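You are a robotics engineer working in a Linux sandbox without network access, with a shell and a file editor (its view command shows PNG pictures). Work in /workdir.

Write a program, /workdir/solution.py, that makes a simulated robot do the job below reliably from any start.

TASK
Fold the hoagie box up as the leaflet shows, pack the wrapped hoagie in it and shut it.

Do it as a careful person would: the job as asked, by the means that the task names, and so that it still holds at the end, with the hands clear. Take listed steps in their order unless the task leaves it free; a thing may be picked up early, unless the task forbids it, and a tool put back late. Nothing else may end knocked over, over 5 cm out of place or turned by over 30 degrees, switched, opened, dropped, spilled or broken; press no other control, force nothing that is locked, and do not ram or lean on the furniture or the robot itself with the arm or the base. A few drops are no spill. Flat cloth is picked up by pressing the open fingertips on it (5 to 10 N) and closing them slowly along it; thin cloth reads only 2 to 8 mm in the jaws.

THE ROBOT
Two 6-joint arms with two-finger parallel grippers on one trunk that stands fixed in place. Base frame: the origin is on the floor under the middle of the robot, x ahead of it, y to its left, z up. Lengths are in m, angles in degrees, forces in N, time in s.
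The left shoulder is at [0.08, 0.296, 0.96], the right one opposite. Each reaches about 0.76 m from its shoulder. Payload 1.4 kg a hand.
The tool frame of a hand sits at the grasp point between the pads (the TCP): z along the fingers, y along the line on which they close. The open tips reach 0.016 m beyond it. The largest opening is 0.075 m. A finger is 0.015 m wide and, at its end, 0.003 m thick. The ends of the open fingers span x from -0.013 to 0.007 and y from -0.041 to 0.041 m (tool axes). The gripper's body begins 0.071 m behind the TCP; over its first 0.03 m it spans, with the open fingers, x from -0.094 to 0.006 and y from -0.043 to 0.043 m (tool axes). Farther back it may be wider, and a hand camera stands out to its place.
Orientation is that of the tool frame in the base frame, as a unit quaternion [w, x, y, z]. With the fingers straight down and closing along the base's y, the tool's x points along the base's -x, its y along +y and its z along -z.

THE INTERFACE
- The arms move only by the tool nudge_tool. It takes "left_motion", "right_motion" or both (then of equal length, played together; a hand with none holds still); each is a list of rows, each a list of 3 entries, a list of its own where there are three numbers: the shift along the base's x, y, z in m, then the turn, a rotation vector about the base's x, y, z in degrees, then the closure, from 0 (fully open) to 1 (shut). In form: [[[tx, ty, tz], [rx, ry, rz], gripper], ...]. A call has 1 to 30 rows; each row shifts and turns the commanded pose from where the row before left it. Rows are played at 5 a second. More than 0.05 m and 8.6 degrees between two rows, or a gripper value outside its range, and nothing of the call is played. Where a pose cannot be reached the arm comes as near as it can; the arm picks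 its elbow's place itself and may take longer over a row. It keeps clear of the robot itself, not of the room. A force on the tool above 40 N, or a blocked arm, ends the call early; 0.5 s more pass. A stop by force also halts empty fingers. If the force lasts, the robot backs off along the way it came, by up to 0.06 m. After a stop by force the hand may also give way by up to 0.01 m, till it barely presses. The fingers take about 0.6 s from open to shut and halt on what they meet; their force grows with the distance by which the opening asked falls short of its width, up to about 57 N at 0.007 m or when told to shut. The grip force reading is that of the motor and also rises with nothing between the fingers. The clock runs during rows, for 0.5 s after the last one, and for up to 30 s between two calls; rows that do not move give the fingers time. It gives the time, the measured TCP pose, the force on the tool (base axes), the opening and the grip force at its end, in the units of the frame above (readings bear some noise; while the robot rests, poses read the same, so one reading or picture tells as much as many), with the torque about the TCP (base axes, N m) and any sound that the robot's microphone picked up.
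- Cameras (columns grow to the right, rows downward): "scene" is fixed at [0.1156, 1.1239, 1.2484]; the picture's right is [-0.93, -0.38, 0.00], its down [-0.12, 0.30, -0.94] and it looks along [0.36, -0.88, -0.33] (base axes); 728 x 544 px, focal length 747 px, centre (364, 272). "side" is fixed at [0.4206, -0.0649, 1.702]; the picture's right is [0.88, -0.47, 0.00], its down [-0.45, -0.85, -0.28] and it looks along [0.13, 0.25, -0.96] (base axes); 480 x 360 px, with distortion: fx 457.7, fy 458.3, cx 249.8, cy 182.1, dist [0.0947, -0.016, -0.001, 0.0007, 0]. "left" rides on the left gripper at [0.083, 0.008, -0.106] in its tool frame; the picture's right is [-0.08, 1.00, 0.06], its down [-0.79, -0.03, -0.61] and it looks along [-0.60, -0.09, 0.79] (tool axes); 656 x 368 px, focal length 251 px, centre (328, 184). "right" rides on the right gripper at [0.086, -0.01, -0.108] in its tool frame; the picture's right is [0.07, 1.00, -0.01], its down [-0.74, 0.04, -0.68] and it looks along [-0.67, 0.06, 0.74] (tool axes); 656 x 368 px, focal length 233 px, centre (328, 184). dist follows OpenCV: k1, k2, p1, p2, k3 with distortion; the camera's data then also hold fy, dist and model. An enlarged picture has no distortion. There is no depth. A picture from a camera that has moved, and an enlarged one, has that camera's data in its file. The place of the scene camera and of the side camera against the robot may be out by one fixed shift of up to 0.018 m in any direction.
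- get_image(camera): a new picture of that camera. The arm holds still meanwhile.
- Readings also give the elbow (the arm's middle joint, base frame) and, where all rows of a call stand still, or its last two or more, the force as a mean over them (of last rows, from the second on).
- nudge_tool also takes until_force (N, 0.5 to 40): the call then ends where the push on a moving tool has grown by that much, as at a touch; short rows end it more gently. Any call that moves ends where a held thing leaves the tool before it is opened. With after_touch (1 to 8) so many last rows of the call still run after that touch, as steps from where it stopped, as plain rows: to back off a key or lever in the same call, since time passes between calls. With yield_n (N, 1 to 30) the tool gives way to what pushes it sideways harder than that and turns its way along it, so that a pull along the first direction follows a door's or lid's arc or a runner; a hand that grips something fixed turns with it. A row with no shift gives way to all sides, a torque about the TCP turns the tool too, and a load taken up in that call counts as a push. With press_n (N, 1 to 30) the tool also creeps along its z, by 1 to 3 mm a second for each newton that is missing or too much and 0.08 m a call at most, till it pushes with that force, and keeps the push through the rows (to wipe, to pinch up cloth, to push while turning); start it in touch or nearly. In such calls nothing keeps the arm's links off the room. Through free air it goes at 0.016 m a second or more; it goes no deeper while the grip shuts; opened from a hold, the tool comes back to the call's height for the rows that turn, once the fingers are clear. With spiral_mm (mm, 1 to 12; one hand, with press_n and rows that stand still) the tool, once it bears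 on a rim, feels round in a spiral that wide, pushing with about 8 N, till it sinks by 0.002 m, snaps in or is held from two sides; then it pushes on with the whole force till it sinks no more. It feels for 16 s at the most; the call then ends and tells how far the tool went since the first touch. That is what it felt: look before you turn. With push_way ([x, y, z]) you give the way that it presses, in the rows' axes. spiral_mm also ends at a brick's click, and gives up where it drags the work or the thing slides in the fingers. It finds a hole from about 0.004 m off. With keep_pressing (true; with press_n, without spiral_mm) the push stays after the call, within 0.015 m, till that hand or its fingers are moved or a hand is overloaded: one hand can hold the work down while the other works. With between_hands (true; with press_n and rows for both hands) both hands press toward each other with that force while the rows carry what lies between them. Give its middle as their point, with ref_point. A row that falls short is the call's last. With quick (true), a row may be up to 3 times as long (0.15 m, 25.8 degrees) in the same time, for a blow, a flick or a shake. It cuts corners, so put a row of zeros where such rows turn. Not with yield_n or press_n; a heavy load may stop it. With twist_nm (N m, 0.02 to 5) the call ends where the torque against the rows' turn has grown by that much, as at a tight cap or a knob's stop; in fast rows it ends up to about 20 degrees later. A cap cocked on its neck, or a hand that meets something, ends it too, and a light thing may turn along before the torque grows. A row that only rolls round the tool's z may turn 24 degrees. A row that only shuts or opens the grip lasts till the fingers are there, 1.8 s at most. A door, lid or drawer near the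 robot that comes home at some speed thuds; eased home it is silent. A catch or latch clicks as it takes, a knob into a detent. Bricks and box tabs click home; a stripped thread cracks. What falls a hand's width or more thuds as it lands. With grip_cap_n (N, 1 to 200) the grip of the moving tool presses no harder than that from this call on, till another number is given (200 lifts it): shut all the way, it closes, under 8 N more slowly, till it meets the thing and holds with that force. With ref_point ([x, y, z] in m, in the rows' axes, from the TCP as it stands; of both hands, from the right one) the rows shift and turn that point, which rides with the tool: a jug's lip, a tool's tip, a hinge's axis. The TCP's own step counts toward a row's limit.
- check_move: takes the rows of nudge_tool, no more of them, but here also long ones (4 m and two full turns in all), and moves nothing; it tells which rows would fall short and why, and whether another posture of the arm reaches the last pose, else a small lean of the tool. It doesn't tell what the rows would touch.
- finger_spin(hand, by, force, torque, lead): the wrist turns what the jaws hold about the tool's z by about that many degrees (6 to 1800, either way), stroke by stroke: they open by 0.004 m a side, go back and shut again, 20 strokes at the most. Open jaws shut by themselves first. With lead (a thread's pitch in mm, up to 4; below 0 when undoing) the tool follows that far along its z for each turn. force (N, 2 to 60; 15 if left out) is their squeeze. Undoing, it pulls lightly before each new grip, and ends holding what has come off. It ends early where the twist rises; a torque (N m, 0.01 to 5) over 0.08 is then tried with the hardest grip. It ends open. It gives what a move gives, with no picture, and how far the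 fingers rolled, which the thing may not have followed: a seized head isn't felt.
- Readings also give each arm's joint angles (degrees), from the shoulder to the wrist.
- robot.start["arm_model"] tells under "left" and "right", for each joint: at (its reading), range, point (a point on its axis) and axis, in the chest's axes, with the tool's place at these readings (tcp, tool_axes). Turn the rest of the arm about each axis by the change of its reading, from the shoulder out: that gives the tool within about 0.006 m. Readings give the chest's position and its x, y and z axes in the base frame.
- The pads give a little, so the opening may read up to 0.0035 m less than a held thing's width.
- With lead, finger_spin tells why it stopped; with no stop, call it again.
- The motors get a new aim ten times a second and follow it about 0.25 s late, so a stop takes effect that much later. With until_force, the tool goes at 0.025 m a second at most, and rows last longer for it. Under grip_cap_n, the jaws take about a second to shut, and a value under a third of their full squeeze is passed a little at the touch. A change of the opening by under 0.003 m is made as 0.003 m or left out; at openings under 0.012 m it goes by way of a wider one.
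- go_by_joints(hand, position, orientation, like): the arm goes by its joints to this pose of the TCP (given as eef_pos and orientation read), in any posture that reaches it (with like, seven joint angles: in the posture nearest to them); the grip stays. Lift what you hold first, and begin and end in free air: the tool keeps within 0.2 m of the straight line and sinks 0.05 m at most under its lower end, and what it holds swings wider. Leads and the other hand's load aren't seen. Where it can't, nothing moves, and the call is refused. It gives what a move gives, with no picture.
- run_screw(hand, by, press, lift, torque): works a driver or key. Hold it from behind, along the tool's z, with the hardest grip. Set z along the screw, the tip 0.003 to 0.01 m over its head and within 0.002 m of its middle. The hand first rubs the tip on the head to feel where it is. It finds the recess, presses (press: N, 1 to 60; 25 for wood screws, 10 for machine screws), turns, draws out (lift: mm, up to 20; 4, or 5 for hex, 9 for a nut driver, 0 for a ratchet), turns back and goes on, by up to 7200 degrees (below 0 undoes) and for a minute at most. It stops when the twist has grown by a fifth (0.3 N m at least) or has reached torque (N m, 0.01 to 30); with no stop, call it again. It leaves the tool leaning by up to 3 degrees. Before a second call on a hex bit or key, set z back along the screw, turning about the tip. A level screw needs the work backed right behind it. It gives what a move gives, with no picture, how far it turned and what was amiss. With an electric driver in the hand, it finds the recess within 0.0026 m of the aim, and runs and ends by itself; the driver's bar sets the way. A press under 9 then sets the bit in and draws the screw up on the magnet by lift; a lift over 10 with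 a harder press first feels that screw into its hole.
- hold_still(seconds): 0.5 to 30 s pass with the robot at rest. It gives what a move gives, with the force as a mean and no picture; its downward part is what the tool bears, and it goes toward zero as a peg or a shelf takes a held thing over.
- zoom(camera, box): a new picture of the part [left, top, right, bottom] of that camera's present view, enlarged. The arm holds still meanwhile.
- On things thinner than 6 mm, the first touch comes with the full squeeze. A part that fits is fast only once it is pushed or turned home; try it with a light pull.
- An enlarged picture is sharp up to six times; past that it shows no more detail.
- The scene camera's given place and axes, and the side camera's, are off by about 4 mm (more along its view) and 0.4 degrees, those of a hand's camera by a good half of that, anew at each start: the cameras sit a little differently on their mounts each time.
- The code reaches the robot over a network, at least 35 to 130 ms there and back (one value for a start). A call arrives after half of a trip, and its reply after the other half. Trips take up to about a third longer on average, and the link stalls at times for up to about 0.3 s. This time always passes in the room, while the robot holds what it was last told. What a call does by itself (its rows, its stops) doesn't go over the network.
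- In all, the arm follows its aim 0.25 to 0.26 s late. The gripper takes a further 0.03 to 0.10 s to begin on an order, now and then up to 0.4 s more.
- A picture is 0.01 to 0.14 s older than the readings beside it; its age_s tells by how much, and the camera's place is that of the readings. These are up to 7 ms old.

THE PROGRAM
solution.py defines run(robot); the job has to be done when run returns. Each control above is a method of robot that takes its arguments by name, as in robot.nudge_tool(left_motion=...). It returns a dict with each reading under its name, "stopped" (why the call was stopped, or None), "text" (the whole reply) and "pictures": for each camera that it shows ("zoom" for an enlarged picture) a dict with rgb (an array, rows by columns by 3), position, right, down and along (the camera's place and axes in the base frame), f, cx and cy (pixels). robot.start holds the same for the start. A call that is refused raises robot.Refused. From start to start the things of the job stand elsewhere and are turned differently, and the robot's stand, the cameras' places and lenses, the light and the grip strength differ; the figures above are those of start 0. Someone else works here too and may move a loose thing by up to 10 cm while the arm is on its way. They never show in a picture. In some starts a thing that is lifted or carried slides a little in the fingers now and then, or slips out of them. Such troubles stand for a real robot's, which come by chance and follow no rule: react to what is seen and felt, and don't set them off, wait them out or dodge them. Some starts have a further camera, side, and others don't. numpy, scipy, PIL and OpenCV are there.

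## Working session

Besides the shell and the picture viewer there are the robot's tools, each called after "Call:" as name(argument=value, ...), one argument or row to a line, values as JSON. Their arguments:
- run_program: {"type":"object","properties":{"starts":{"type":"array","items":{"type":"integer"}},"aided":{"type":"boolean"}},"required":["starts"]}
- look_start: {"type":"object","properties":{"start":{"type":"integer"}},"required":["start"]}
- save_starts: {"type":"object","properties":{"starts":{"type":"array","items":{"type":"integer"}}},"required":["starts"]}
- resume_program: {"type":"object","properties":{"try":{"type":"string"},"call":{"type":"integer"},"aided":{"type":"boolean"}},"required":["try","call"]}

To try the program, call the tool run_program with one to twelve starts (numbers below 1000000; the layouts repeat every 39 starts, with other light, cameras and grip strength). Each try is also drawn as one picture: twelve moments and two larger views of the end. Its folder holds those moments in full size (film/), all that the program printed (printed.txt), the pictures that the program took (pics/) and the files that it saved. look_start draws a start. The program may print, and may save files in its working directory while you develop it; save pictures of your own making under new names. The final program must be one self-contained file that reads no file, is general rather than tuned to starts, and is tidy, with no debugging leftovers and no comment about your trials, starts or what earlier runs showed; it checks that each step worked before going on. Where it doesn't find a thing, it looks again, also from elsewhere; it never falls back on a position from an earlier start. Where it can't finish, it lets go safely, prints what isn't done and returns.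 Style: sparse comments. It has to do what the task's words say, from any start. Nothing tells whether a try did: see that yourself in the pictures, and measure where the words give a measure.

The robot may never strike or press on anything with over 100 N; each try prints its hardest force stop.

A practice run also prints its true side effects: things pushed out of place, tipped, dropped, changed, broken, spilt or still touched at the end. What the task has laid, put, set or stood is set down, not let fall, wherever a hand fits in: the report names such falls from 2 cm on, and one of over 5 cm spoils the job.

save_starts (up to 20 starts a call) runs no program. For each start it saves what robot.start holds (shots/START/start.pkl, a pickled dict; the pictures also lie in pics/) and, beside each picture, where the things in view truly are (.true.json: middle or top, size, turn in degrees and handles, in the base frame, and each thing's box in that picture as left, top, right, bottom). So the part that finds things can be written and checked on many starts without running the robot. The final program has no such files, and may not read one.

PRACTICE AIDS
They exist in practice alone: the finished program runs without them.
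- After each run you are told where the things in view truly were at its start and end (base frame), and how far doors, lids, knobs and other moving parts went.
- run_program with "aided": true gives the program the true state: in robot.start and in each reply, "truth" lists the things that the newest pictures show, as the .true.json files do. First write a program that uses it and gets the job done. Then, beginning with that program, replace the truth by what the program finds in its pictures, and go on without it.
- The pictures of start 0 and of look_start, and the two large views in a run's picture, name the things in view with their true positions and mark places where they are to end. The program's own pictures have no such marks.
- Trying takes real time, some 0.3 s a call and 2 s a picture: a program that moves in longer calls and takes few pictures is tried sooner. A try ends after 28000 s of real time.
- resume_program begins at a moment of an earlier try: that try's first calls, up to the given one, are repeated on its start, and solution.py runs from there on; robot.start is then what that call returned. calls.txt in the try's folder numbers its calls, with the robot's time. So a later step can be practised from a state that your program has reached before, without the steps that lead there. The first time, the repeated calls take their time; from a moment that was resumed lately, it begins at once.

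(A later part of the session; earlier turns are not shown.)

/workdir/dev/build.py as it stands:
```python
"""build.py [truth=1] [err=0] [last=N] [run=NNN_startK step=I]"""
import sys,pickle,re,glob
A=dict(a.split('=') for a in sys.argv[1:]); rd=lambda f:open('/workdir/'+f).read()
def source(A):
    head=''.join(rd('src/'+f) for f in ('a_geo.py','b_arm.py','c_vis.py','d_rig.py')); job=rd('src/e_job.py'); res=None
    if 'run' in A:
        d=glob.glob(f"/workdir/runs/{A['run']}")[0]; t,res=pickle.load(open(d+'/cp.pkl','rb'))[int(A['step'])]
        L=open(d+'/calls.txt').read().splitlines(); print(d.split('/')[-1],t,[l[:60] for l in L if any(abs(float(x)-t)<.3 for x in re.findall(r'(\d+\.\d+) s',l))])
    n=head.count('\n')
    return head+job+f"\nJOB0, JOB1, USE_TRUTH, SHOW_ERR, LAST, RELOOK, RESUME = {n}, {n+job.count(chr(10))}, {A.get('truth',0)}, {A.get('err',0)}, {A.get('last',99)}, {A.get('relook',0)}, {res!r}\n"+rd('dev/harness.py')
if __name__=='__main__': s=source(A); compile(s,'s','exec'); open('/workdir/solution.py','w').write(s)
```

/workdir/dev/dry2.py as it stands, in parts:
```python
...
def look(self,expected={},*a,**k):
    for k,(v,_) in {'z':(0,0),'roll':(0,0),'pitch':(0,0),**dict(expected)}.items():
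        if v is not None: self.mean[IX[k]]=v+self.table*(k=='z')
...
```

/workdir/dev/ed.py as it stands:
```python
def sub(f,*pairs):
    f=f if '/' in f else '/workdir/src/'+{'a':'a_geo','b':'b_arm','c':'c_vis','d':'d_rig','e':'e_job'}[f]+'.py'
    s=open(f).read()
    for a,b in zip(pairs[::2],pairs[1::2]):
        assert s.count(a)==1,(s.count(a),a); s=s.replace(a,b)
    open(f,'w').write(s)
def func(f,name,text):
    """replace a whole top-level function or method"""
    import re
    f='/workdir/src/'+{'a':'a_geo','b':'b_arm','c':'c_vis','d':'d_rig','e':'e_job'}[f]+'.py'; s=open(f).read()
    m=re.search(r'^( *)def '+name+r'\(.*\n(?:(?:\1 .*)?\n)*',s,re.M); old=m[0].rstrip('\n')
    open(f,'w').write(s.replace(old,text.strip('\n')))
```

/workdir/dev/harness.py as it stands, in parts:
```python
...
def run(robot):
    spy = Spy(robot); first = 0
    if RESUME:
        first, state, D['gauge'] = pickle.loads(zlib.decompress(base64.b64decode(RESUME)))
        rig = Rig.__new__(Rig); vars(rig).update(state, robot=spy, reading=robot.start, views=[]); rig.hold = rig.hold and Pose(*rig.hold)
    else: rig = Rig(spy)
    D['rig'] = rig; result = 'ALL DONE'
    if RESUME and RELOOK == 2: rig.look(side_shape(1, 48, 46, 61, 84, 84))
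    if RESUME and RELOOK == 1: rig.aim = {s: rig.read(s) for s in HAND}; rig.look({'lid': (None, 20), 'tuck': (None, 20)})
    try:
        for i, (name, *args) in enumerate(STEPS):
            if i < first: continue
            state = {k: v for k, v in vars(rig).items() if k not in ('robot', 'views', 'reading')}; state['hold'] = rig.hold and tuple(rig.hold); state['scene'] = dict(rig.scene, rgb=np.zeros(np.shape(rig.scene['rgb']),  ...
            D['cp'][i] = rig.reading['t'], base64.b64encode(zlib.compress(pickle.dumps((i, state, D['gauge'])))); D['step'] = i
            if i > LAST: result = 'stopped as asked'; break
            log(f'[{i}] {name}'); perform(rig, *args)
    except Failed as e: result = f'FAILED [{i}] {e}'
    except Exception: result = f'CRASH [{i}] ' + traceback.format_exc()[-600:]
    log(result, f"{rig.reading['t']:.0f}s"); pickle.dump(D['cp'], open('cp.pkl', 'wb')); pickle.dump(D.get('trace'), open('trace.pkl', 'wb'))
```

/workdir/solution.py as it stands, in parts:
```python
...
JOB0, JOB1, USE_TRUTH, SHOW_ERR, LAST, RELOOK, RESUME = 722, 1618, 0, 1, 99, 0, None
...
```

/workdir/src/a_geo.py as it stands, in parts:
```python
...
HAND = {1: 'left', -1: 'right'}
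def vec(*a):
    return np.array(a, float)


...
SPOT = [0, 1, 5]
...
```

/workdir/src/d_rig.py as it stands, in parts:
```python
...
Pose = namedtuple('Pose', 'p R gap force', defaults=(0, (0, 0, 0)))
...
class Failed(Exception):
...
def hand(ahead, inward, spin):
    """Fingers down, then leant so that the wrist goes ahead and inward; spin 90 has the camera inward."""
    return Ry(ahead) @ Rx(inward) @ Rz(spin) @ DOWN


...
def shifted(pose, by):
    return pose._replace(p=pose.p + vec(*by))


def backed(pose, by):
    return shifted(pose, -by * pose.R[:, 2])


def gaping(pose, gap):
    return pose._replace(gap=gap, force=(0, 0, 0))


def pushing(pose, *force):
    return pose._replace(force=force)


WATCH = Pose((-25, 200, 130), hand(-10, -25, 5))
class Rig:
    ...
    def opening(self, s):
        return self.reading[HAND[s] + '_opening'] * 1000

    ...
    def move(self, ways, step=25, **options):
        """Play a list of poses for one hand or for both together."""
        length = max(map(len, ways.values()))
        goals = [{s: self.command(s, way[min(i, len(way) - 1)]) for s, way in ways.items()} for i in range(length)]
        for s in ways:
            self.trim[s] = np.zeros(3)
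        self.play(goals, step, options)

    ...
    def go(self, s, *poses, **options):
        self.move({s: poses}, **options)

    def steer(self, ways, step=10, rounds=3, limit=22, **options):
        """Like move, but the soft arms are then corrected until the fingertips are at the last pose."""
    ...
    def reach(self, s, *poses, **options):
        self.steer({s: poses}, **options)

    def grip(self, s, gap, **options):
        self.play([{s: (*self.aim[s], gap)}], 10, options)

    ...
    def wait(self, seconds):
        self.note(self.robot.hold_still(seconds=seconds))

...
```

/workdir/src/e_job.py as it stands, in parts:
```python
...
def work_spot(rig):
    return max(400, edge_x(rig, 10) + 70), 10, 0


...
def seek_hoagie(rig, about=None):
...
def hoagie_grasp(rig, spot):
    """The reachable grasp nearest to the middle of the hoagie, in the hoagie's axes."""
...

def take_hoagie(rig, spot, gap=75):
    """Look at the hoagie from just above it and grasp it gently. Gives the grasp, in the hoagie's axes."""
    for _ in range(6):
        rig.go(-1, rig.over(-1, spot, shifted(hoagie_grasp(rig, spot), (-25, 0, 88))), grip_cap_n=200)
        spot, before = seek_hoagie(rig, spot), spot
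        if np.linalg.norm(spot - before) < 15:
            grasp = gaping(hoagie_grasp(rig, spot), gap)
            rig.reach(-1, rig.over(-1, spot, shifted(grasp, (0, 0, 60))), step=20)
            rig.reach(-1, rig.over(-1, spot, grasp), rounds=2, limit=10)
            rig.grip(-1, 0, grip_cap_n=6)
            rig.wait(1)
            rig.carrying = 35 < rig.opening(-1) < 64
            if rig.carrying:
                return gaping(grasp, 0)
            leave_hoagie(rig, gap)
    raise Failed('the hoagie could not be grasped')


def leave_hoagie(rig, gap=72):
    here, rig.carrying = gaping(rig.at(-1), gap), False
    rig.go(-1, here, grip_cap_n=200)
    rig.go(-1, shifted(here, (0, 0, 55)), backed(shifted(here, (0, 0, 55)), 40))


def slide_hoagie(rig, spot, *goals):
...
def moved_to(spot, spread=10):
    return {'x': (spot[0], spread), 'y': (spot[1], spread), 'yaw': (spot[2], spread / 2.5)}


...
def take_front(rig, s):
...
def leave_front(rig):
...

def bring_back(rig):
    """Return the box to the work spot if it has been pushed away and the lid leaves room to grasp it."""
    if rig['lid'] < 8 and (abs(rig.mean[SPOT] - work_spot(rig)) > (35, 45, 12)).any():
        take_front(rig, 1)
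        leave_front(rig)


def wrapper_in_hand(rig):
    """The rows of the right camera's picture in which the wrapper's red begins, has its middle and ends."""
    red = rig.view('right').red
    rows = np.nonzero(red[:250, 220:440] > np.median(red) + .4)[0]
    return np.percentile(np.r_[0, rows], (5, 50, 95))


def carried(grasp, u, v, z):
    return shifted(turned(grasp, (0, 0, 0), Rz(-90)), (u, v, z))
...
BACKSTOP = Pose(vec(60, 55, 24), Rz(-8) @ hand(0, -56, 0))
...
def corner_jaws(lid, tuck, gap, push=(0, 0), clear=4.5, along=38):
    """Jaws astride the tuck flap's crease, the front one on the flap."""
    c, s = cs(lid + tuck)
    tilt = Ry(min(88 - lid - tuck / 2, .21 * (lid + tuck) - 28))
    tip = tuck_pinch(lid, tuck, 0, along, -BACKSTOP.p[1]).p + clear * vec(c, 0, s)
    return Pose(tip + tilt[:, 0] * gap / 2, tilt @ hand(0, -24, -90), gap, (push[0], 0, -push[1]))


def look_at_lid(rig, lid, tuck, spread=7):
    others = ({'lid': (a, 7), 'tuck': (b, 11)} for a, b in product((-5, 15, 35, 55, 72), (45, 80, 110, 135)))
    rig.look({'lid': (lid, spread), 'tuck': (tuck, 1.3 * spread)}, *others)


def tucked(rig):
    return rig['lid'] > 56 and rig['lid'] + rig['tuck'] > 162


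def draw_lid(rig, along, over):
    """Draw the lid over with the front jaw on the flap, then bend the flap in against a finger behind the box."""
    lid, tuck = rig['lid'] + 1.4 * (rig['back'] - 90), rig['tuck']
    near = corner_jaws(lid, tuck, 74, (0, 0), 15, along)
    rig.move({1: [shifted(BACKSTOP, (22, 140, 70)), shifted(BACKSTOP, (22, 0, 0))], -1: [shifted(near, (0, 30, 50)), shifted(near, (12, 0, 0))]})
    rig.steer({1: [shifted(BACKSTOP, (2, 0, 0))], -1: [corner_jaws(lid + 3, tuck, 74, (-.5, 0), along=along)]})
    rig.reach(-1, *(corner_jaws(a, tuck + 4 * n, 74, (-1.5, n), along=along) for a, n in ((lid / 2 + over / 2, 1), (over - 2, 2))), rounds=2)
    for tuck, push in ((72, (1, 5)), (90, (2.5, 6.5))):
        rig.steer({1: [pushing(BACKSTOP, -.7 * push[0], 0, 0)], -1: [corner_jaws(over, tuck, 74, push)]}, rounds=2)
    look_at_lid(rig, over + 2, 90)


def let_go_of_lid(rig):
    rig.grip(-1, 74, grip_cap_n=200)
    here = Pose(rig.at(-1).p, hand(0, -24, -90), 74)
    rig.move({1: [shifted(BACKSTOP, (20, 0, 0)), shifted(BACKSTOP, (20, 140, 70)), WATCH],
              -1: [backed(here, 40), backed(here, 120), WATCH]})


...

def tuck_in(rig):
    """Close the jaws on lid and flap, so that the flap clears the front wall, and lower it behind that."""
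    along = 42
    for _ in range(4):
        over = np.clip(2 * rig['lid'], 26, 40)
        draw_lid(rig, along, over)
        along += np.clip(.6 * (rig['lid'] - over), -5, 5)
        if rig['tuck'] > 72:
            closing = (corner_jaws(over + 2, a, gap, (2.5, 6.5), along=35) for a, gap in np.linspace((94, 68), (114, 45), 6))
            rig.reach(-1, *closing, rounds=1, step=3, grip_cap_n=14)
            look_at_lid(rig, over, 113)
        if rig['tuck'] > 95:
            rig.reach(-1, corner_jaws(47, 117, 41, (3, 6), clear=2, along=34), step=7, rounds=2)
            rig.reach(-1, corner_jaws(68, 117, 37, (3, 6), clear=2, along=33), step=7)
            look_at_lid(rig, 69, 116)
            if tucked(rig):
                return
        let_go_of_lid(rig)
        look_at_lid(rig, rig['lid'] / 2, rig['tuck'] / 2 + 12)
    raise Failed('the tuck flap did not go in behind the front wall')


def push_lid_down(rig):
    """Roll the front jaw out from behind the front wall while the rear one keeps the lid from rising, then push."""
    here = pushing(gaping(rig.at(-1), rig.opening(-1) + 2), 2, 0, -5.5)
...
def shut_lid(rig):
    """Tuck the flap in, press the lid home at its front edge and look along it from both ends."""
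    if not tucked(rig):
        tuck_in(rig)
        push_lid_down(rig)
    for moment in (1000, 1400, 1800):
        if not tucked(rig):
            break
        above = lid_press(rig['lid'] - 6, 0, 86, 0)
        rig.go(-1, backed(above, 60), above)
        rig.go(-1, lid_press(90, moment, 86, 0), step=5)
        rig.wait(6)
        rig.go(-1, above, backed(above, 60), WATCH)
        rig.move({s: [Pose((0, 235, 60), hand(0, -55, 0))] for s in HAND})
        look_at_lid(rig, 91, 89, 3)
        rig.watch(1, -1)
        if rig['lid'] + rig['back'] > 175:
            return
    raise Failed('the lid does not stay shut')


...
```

```bash
cd /workdir && python - <<'E'
import sys; sys.path.insert(0,'dev')
from ed import *
func('e','take_hoagie','''
def take_hoagie(rig, spot, gap=75):
    """Come down on the hoagie, looking on the way, and grasp it gently. Gives the grasp, in the hoagie's axes."""
    for _ in range(7):
        rig.go(-1, rig.over(-1, spot, shifted(hoagie_grasp(rig, spot), (-25, 0, 88))), grip_cap_n=200)
        spot, before = seek_hoagie(rig, spot), spot
        if np.linalg.norm(spot - before) > 15:
            continue
        grasp = gaping(hoagie_grasp(rig, spot), gap)
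        rig.reach(-1, rig.over(-1, spot, shifted(grasp, (0, 0, 55))), step=20)
        before = seek_hoagie(rig, spot)
        if np.linalg.norm(spot - before) > 15:
            spot = before
            continue
        rig.reach(-1, rig.over(-1, spot, grasp), rounds=2, limit=10)
        for gentle in (56, 44):
            rig.grip(-1, gentle, grip_cap_n=7)
        rig.wait(1)
        rig.carrying = 35 < rig.opening(-1) < 64
        if rig.carrying:
            return gaping(grasp, gentle)
        leave_hoagie(rig, gap)
    raise Failed('the hoagie could not be grasped')
''')
func('e','bring_back','''
def bring_back(rig):
    """Return the box to the work spot: by its front wall, or with two fingertips if the lid leans over that."""
    spot = work_spot(rig)
    if rig['lid'] < 8 and (abs(rig.mean[SPOT] - spot) > (35, 45, 12)).any():
        take_front(rig, 1)
        leave_front(rig)
    elif rig['x'] < spot[0] - 20 or abs(rig['yaw']) > 10:
        goal, tip = (spot[0] + 5, rig['y'], 0), Pose(vec(-57, 80, 35), hand(-22, -20, -90))
        before = shifted(tip, (-22, 0, 0))
        rig.move({s: [backed(before, 110), before] for s in HAND})
        rig.steer({s: [rig.over(s, goal, pushing(tip, 1, 0, 0))] for s in HAND}, rounds=2)
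        rig.move({s: [rig.over(s, goal, pose) for pose in (before, backed(before, 110), WATCH)] for s in HAND})
        rig.look(moved_to(goal))
''')
func('e','draw_lid','''
def draw_lid(rig, along, over):
    """Bear down on the flap with the front jaw, so that the box cannot slide, and draw the lid over by it."""
    lid, tuck = rig['lid'] + 1.4 * (rig['back'] - 90), rig['tuck']
    near = corner_jaws(lid, tuck, 74, (0, 0), 15, along)
    rig.move({1: [shifted(BACKSTOP, (22, 140, 70)), shifted(BACKSTOP, (22, 0, 0))], -1: [shifted(near, (0, 30, 50)), shifted(near, (12, 0, 0))]})
    rig.steer({1: [shifted(BACKSTOP, (2, 0, 0))], -1: [corner_jaws(lid + 2, tuck + 2, 74, (-.5, 0), along=along)]})
    rig.reach(-1, corner_jaws(lid + 9, max(tuck + 8, 68), 74, (-1.3, 3.5), along=along), rounds=1)
    rig.reach(-1, corner_jaws(over - 6, max(tuck + 8, 76), 74, (-.5, 4.5), along=along), rounds=2)
    rig.steer({1: [pushing(BACKSTOP, -2, 0, 0)], -1: [corner_jaws(over, 92, 74, (2.5, 6))]})
    look_at_lid(rig, over, 92)
''')
func('e','tuck_in','''
def tuck_in(rig):
    """Close the jaws on lid and flap, so that the flap clears the front wall, and lower it behind that."""
    along = 42
    for _ in range(4):
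        bring_back(rig)
        over = np.clip(2 * rig['lid'], 33, 42)
        draw_lid(rig, along, over)
        along += np.clip(.6 * (rig['lid'] - over), -5, 5)
        if rig['tuck'] > 72:
            rig.steer({1: [pushing(BACKSTOP, -2, 0, 0)], -1: [corner_jaws(over + 2, 94, 74, (2.5, 6))]}, rounds=2)
            closing = (corner_jaws(over + 3, a, gap, (2, 6), along=36) for a, gap in np.linspace((96, 68), (114, 45), 6))
            rig.reach(-1, *closing, rounds=1, step=3, grip_cap_n=14)
            look_at_lid(rig, over, 113)
        if rig['tuck'] > 95:
            rig.reach(-1, corner_jaws(50, 116, 42, (1, 5), clear=2, along=35), step=7, rounds=2)
            rig.reach(-1, corner_jaws(68, 117, 38, (2.5, 5.5), clear=2, along=33), step=7)
            look_at_lid(rig, 69, 116)
            if tucked(rig):
                return
        let_go_of_lid(rig)
        look_at_lid(rig, rig['lid'] / 2, rig['tuck'] / 2 + 12)
    raise Failed('the tuck flap did not go in behind the front wall')
''')
sub('e','''    if not tucked(rig):
        tuck_in(rig)
''','''    if rig['lid'] > 8:
        look_at_lid(rig, rig['lid'], rig['tuck'])
    if not tucked(rig):
        tuck_in(rig)
''')
E
Q=1 python dev/dry2.py 8 2>&1 | tail -12; for r in 89 92 94 84 91; do python dev/build.py truth=0 err=1 run=093_start$r step=13; done
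```

```text
8 time 490
093_start89 634.6 ['519 634.6 s nudge_tool', '520 634.7 s get_image', '521 634.8 s get_image', '522 634.9 s zoom']
093_start92 615.2 ['502 615.2 s nudge_tool', '503 615.3 s get_image', '504 615.4 s get_image', '505 615.4 s zoom']
093_start94 602.9 ['487 602.9 s nudge_tool', '488 602.9 s get_image', '489 602.9 s get_image', '490 603.0 s zoom']
093_start84 628.2 ['483 628.2 s nudge_tool', '484 628.4 s get_image', '485 628.5 s get_image']
093_start91 601.4 ['492 601.4 s nudge_tool', '493 601.5 s get_image', '494 601.5 s get_image', '495 601.6 s zoom']
```

```bash
cd /workdir && python - <<'E'
import sys; sys.path.insert(0,'dev')
from ed import *
sub('dev/build.py','''    if 'run' in A:
        d=glob.glob(f"/workdir/runs/{A['run']}")[0]; t,res=pickle.load(open(d+'/cp.pkl','rb'))[int(A['step'])]
''','''    for name in A['run'].split(',') if 'run' in A else []:
        d=glob.glob(f"/workdir/runs/{name.replace('_start','_').replace('_','_start')}")[0]; t,r=pickle.load(open(d+'/cp.pkl','rb'))[int(A['step'])]; res={**(res or {}),t:r}
''',"[l[:60] for l in L if any(","[l[:60] for l in L if 'image' not in l and 'zoom' not in l and any(")
sub('dev/harness.py',"base64.b64decode(RESUME)","base64.b64decode(RESUME[min(RESUME, key=lambda t: abs(t - robot.start['t']))])")
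E
python dev/build.py truth=0 err=1 run=093_89,093_92,093_94,093_84 step=13
```

```text
093_start89 634.6 ['519 634.6 s nudge_tool']
093_start92 615.2 ['502 615.2 s nudge_tool']
093_start94 602.9 ['487 602.9 s nudge_tool']
093_start84 628.2 ['483 628.2 s nudge_tool']
```

Call:
resume_program(
  try="093_start89",
  call=519,
  aided=true,
)

```text
start 89: the program ran to its end; ended at 724 s after 47 calls; force stops 0; side effects: none; picture: runs/094_start89/film.png
truly, at the start (base frame, m): hoagie box middle [0.4, 0.027, 0.732], turned -113.0 degrees; wrapped hoagie middle [0.602, -0.233, 0.753], turned -24.0 degrees; hoagie box inside top [0.404, 0.025, 0.734], turned -113.0 degrees; hoagie box front wall middle [0.324, 0.059, 0.732], turned to -0.0 degrees (shut 90.0, open 0.0); hoagie box left front ear middle [0.377, 0.183, 0.732], turned to -0.0 degrees (shut 90.0, open 0.0); hoagie box left outer wall middle [0.457, 0.162, 0.732], turned to -0.0 degrees (shut 90.0, open 0.0); hoagie box right front ear middle [0.272, -0.066, 0.732], turned to -0.0 degrees (shut 90.0, open 0.0); hoagie box left wall top middle [0.47, 0.193, 0.732], turned to 0.0 degrees (shut 90.0, open 0.0); hoagie box right inner wall middle [0.317, -0.17, 0.732], turned to 0.0 degrees (shut 90.0, open 0.0); hoagie box back wall middle [0.477, -0.006, 0.732], turned to -0.0 degrees (shut 90.0, open 0.0); hoagie box right wall top middle [0.33, -0.139, 0.732], turned to 0.0 degrees (shut 90.0, open 0.0); hoagie box right outer wall middle [0.343, -0.108, 0.732], turned to 0.0 degrees (shut 90.0, open 0.0); hoagie box left back ear middle [0.528, 0.12, 0.732], turned to 0.0 degrees (shut 90.0, open 0.0); hoagie box left inner wall middle [0.483, 0.224, 0.732], turned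 to 0.0 degrees (shut 90.0, open 0.0); hoagie box right back ear middle [0.422, -0.13, 0.732], turned to 0.0 degrees (shut 90.0, open 0.0); hoagie box right lid wing middle [0.502, -0.154, 0.732], turned to 0.0 degrees (shut 90.0, open 0.0)
truly, at the end (base frame, m): hoagie box middle [0.388, 0.004, 0.732], turned -88.0 degrees; wrapped hoagie middle [0.386, -0.001, 0.756], turned 90.0 degrees; hoagie box inside top [0.392, 0.004, 0.734], turned -88.0 degrees; hoagie box right wall top middle [0.391, -0.109, 0.794], turned to 81.3 degrees (shut 90.0, open 0.0); hoagie box left wall top middle [0.384, 0.117, 0.794], turned to 80.8 degrees (shut 90.0, open 0.0); hoagie box right outer wall middle [0.391, -0.112, 0.763], turned to 89.6 degrees (shut 90.0, open 0.0); hoagie box right front ear middle [0.361, -0.11, 0.762], turned to 89.5 degrees (shut 90.0, open 0.0); hoagie box right inner wall middle [0.391, -0.105, 0.764], turned to 98.0 degrees (shut 90.0, open 0.0); hoagie box left outer wall middle [0.384, 0.12, 0.763], turned to 89.6 degrees (shut 90.0, open 0.0); hoagie box right lid wing middle [0.392, -0.098, 0.769], turned to 96.4 degrees (shut 90.0, open 0.0); hoagie box left front ear middle [0.355, 0.116, 0.762], turned to 89.5 degrees (shut 90.0, open 0.0); hoagie box left inner wall middle [0.385, 0.113, 0.764], turned to 98.5 degrees (shut 90.0, open 0.0); hoagie box right back ear middle [0.42, -0.108, 0.761], turned to 89.5 degrees (shut 90.0, open 0.0); hoagie box left lid wing middle [0.386, 0.106, 0.769], turned to 96.7 degrees (shut 90.0, open 0.0); hoagie box left back ear middle [0.413, 0.117, 0.761], turned to 89.5 degrees (shut 90.0, open 0.0); hoagie box lid middle [0.388, 0.004, 0.791], turned to 91.5 degrees (shut 90.0, open 0.0)
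truly, parts that move: hoagie box front wall turns from 90 (shut) to 0 (open) degrees: -0 at the start, -6.4 to 107.6 on the way, 89.3 at the end; hoagie box left front ear turns from 90 (shut) to 0 (open) degrees: -0 at the start, -0 to 148.1 on the way, 89.5 at the end; hoagie box left outer wall turns from 90 (shut) to 0 (open) degrees: -0 at the start, -8.5 to 90.2 on the way, 89.6 at the end; hoagie box right front ear turns from 90 (shut) to 0 (open) degrees: -0 at the start, -0 to 149.5 on the way, 89.5 at the end; hoagie box left wall top turns from 90 (shut) to 0 (open) degrees: 0 at the start, -3.7 to 98 on the way, 80.8 at the end; hoagie box right inner wall turns from 90 (shut) to 0 (open) degrees: 0 at the start, 0 to 108.7 on the way, 98 at the end; hoagie box back wall turns from 90 (shut) to 0 (open) degrees: -0 at the start, -0.4 to 160.4 on the way, 91.1 at the end; hoagie box right wall top turns from 90 (shut) to 0 (open) degrees: 0 at the start, -2.5 to 97.4 on the way, 81.3 at the end
```

Call:
resume_program(
  try="093_start92",
  call=502,
  aided=true,
)

```text
start 92: the program ran to its end; ended at 705 s after 46 calls; force stops 0; side effects: none; picture: runs/095_start92/film.png
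truly, at the start (base frame, m): hoagie box middle [0.399, 0.145, 0.746], turned -78.0 degrees; wrapped hoagie middle [0.574, -0.094, 0.767], turned 10.0 degrees; hoagie box inside top [0.403, 0.146, 0.747], turned -78.0 degrees; hoagie box left front ear middle [0.292, 0.261, 0.746], turned to -0.0 degrees (shut 90.0, open 0.0); hoagie box left outer wall middle [0.369, 0.289, 0.746], turned to -0.0 degrees (shut 90.0, open 0.0); hoagie box left wall top middle [0.362, 0.322, 0.746], turned to 0.0 degrees (shut 90.0, open 0.0); hoagie box front wall middle [0.318, 0.129, 0.746], turned to -0.0 degrees (shut 90.0, open 0.0); hoagie box left inner wall middle [0.356, 0.355, 0.746], turned to 0.0 degrees (shut 90.0, open 0.0); hoagie box left back ear middle [0.451, 0.295, 0.746], turned to 0.0 degrees (shut 90.0, open 0.0); hoagie box back wall middle [0.48, 0.162, 0.746], turned to -0.0 degrees (shut 90.0, open 0.0); hoagie box left lid wing middle [0.534, 0.303, 0.746], turned to 0.0 degrees (shut 90.0, open 0.0); hoagie box right front ear middle [0.347, -0.004, 0.746], turned to -0.0 degrees (shut 90.0, open 0.0); hoagie box lid middle [0.56, 0.179, 0.746], turned to -0.0 degrees (shut 90.0, open 0.0); hoagie box right outer wall middle [0.429, 0.002, 0.746], turned to 0.0 degrees (shut 90.0, open 0.0); hoagie box right back ear middle [0.506, 0.029, 0.746], turned to 0.0 degrees (shut 90.0, open 0.0); hoagie box right wall top middle [0.436, -0.031, 0.746], turned to 0.0 degrees (shut 90.0, open 0.0)
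truly, at the end (base frame, m): hoagie box middle [0.408, -0.001, 0.746], turned -88.0 degrees; wrapped hoagie middle [0.414, 0.001, 0.77], turned 90.0 degrees; hoagie box inside top [0.412, -0.001, 0.747], turned -88.0 degrees; hoagie box right wall top middle [0.412, -0.114, 0.808], turned to 80.3 degrees (shut 90.0, open 0.0); hoagie box left wall top middle [0.404, 0.111, 0.808], turned to 80.2 degrees (shut 90.0, open 0.0); hoagie box right outer wall middle [0.412, -0.117, 0.777], turned to 89.6 degrees (shut 90.0, open 0.0); hoagie box right front ear middle [0.382, -0.115, 0.775], turned to 89.5 degrees (shut 90.0, open 0.0); hoagie box left outer wall middle [0.404, 0.115, 0.777], turned to 89.6 degrees (shut 90.0, open 0.0); hoagie box left front ear middle [0.374, 0.11, 0.775], turned to 89.5 degrees (shut 90.0, open 0.0); hoagie box right inner wall middle [0.412, -0.11, 0.778], turned to 98.9 degrees (shut 90.0, open 0.0); hoagie box right lid wing middle [0.413, -0.103, 0.782], turned to 96.8 degrees (shut 90.0, open 0.0); hoagie box left inner wall middle [0.404, 0.107, 0.778], turned to 99.0 degrees (shut 90.0, open 0.0); hoagie box left lid wing middle [0.405, 0.101, 0.783], turned to 95.5 degrees (shut 90.0, open 0.0); hoagie box right back ear middle [0.441, -0.113, 0.775], turned to 89.5 degrees (shut 90.0, open 0.0); hoagie box left back ear middle [0.433, 0.112, 0.775], turned to 89.5 degrees (shut 90.0, open 0.0); hoagie box lid middle [0.408, -0.001, 0.805], turned to 91.5 degrees (shut 90.0, open 0.0)
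truly, parts that move: hoagie box left front ear turns from 90 (shut) to 0 (open) degrees: -0 at the start, -0 to 150.2 on the way, 89.5 at the end; hoagie box left outer wall turns from 90 (shut) to 0 (open) degrees: -0 at the start, -7.4 to 90.2 on the way, 89.6 at the end; hoagie box left wall top turns from 90 (shut) to 0 (open) degrees: 0 at the start, -2.1 to 87.1 on the way, 80.2 at the end; hoagie box front wall turns from 90 (shut) to 0 (open) degrees: -0 at the start, -6 to 107.2 on the way, 89.3 at the end; hoagie box left inner wall turns from 90 (shut) to 0 (open) degrees: 0 at the start, 0 to 109.4 on the way, 99 at the end; hoagie box left back ear turns from 90 (shut) to 0 (open) degrees: 0 at the start, -66.3 to 142.9 on the way, 89.5 at the end; hoagie box back wall turns from 90 (shut) to 0 (open) degrees: -0 at the start, -0.4 to 157.4 on the way, 91.1 at the end; hoagie box left lid wing turns from 90 (shut) to 0 (open) degrees: 0 at the start, -12.8 to 164.5 on the way, 95.5 at the end
```

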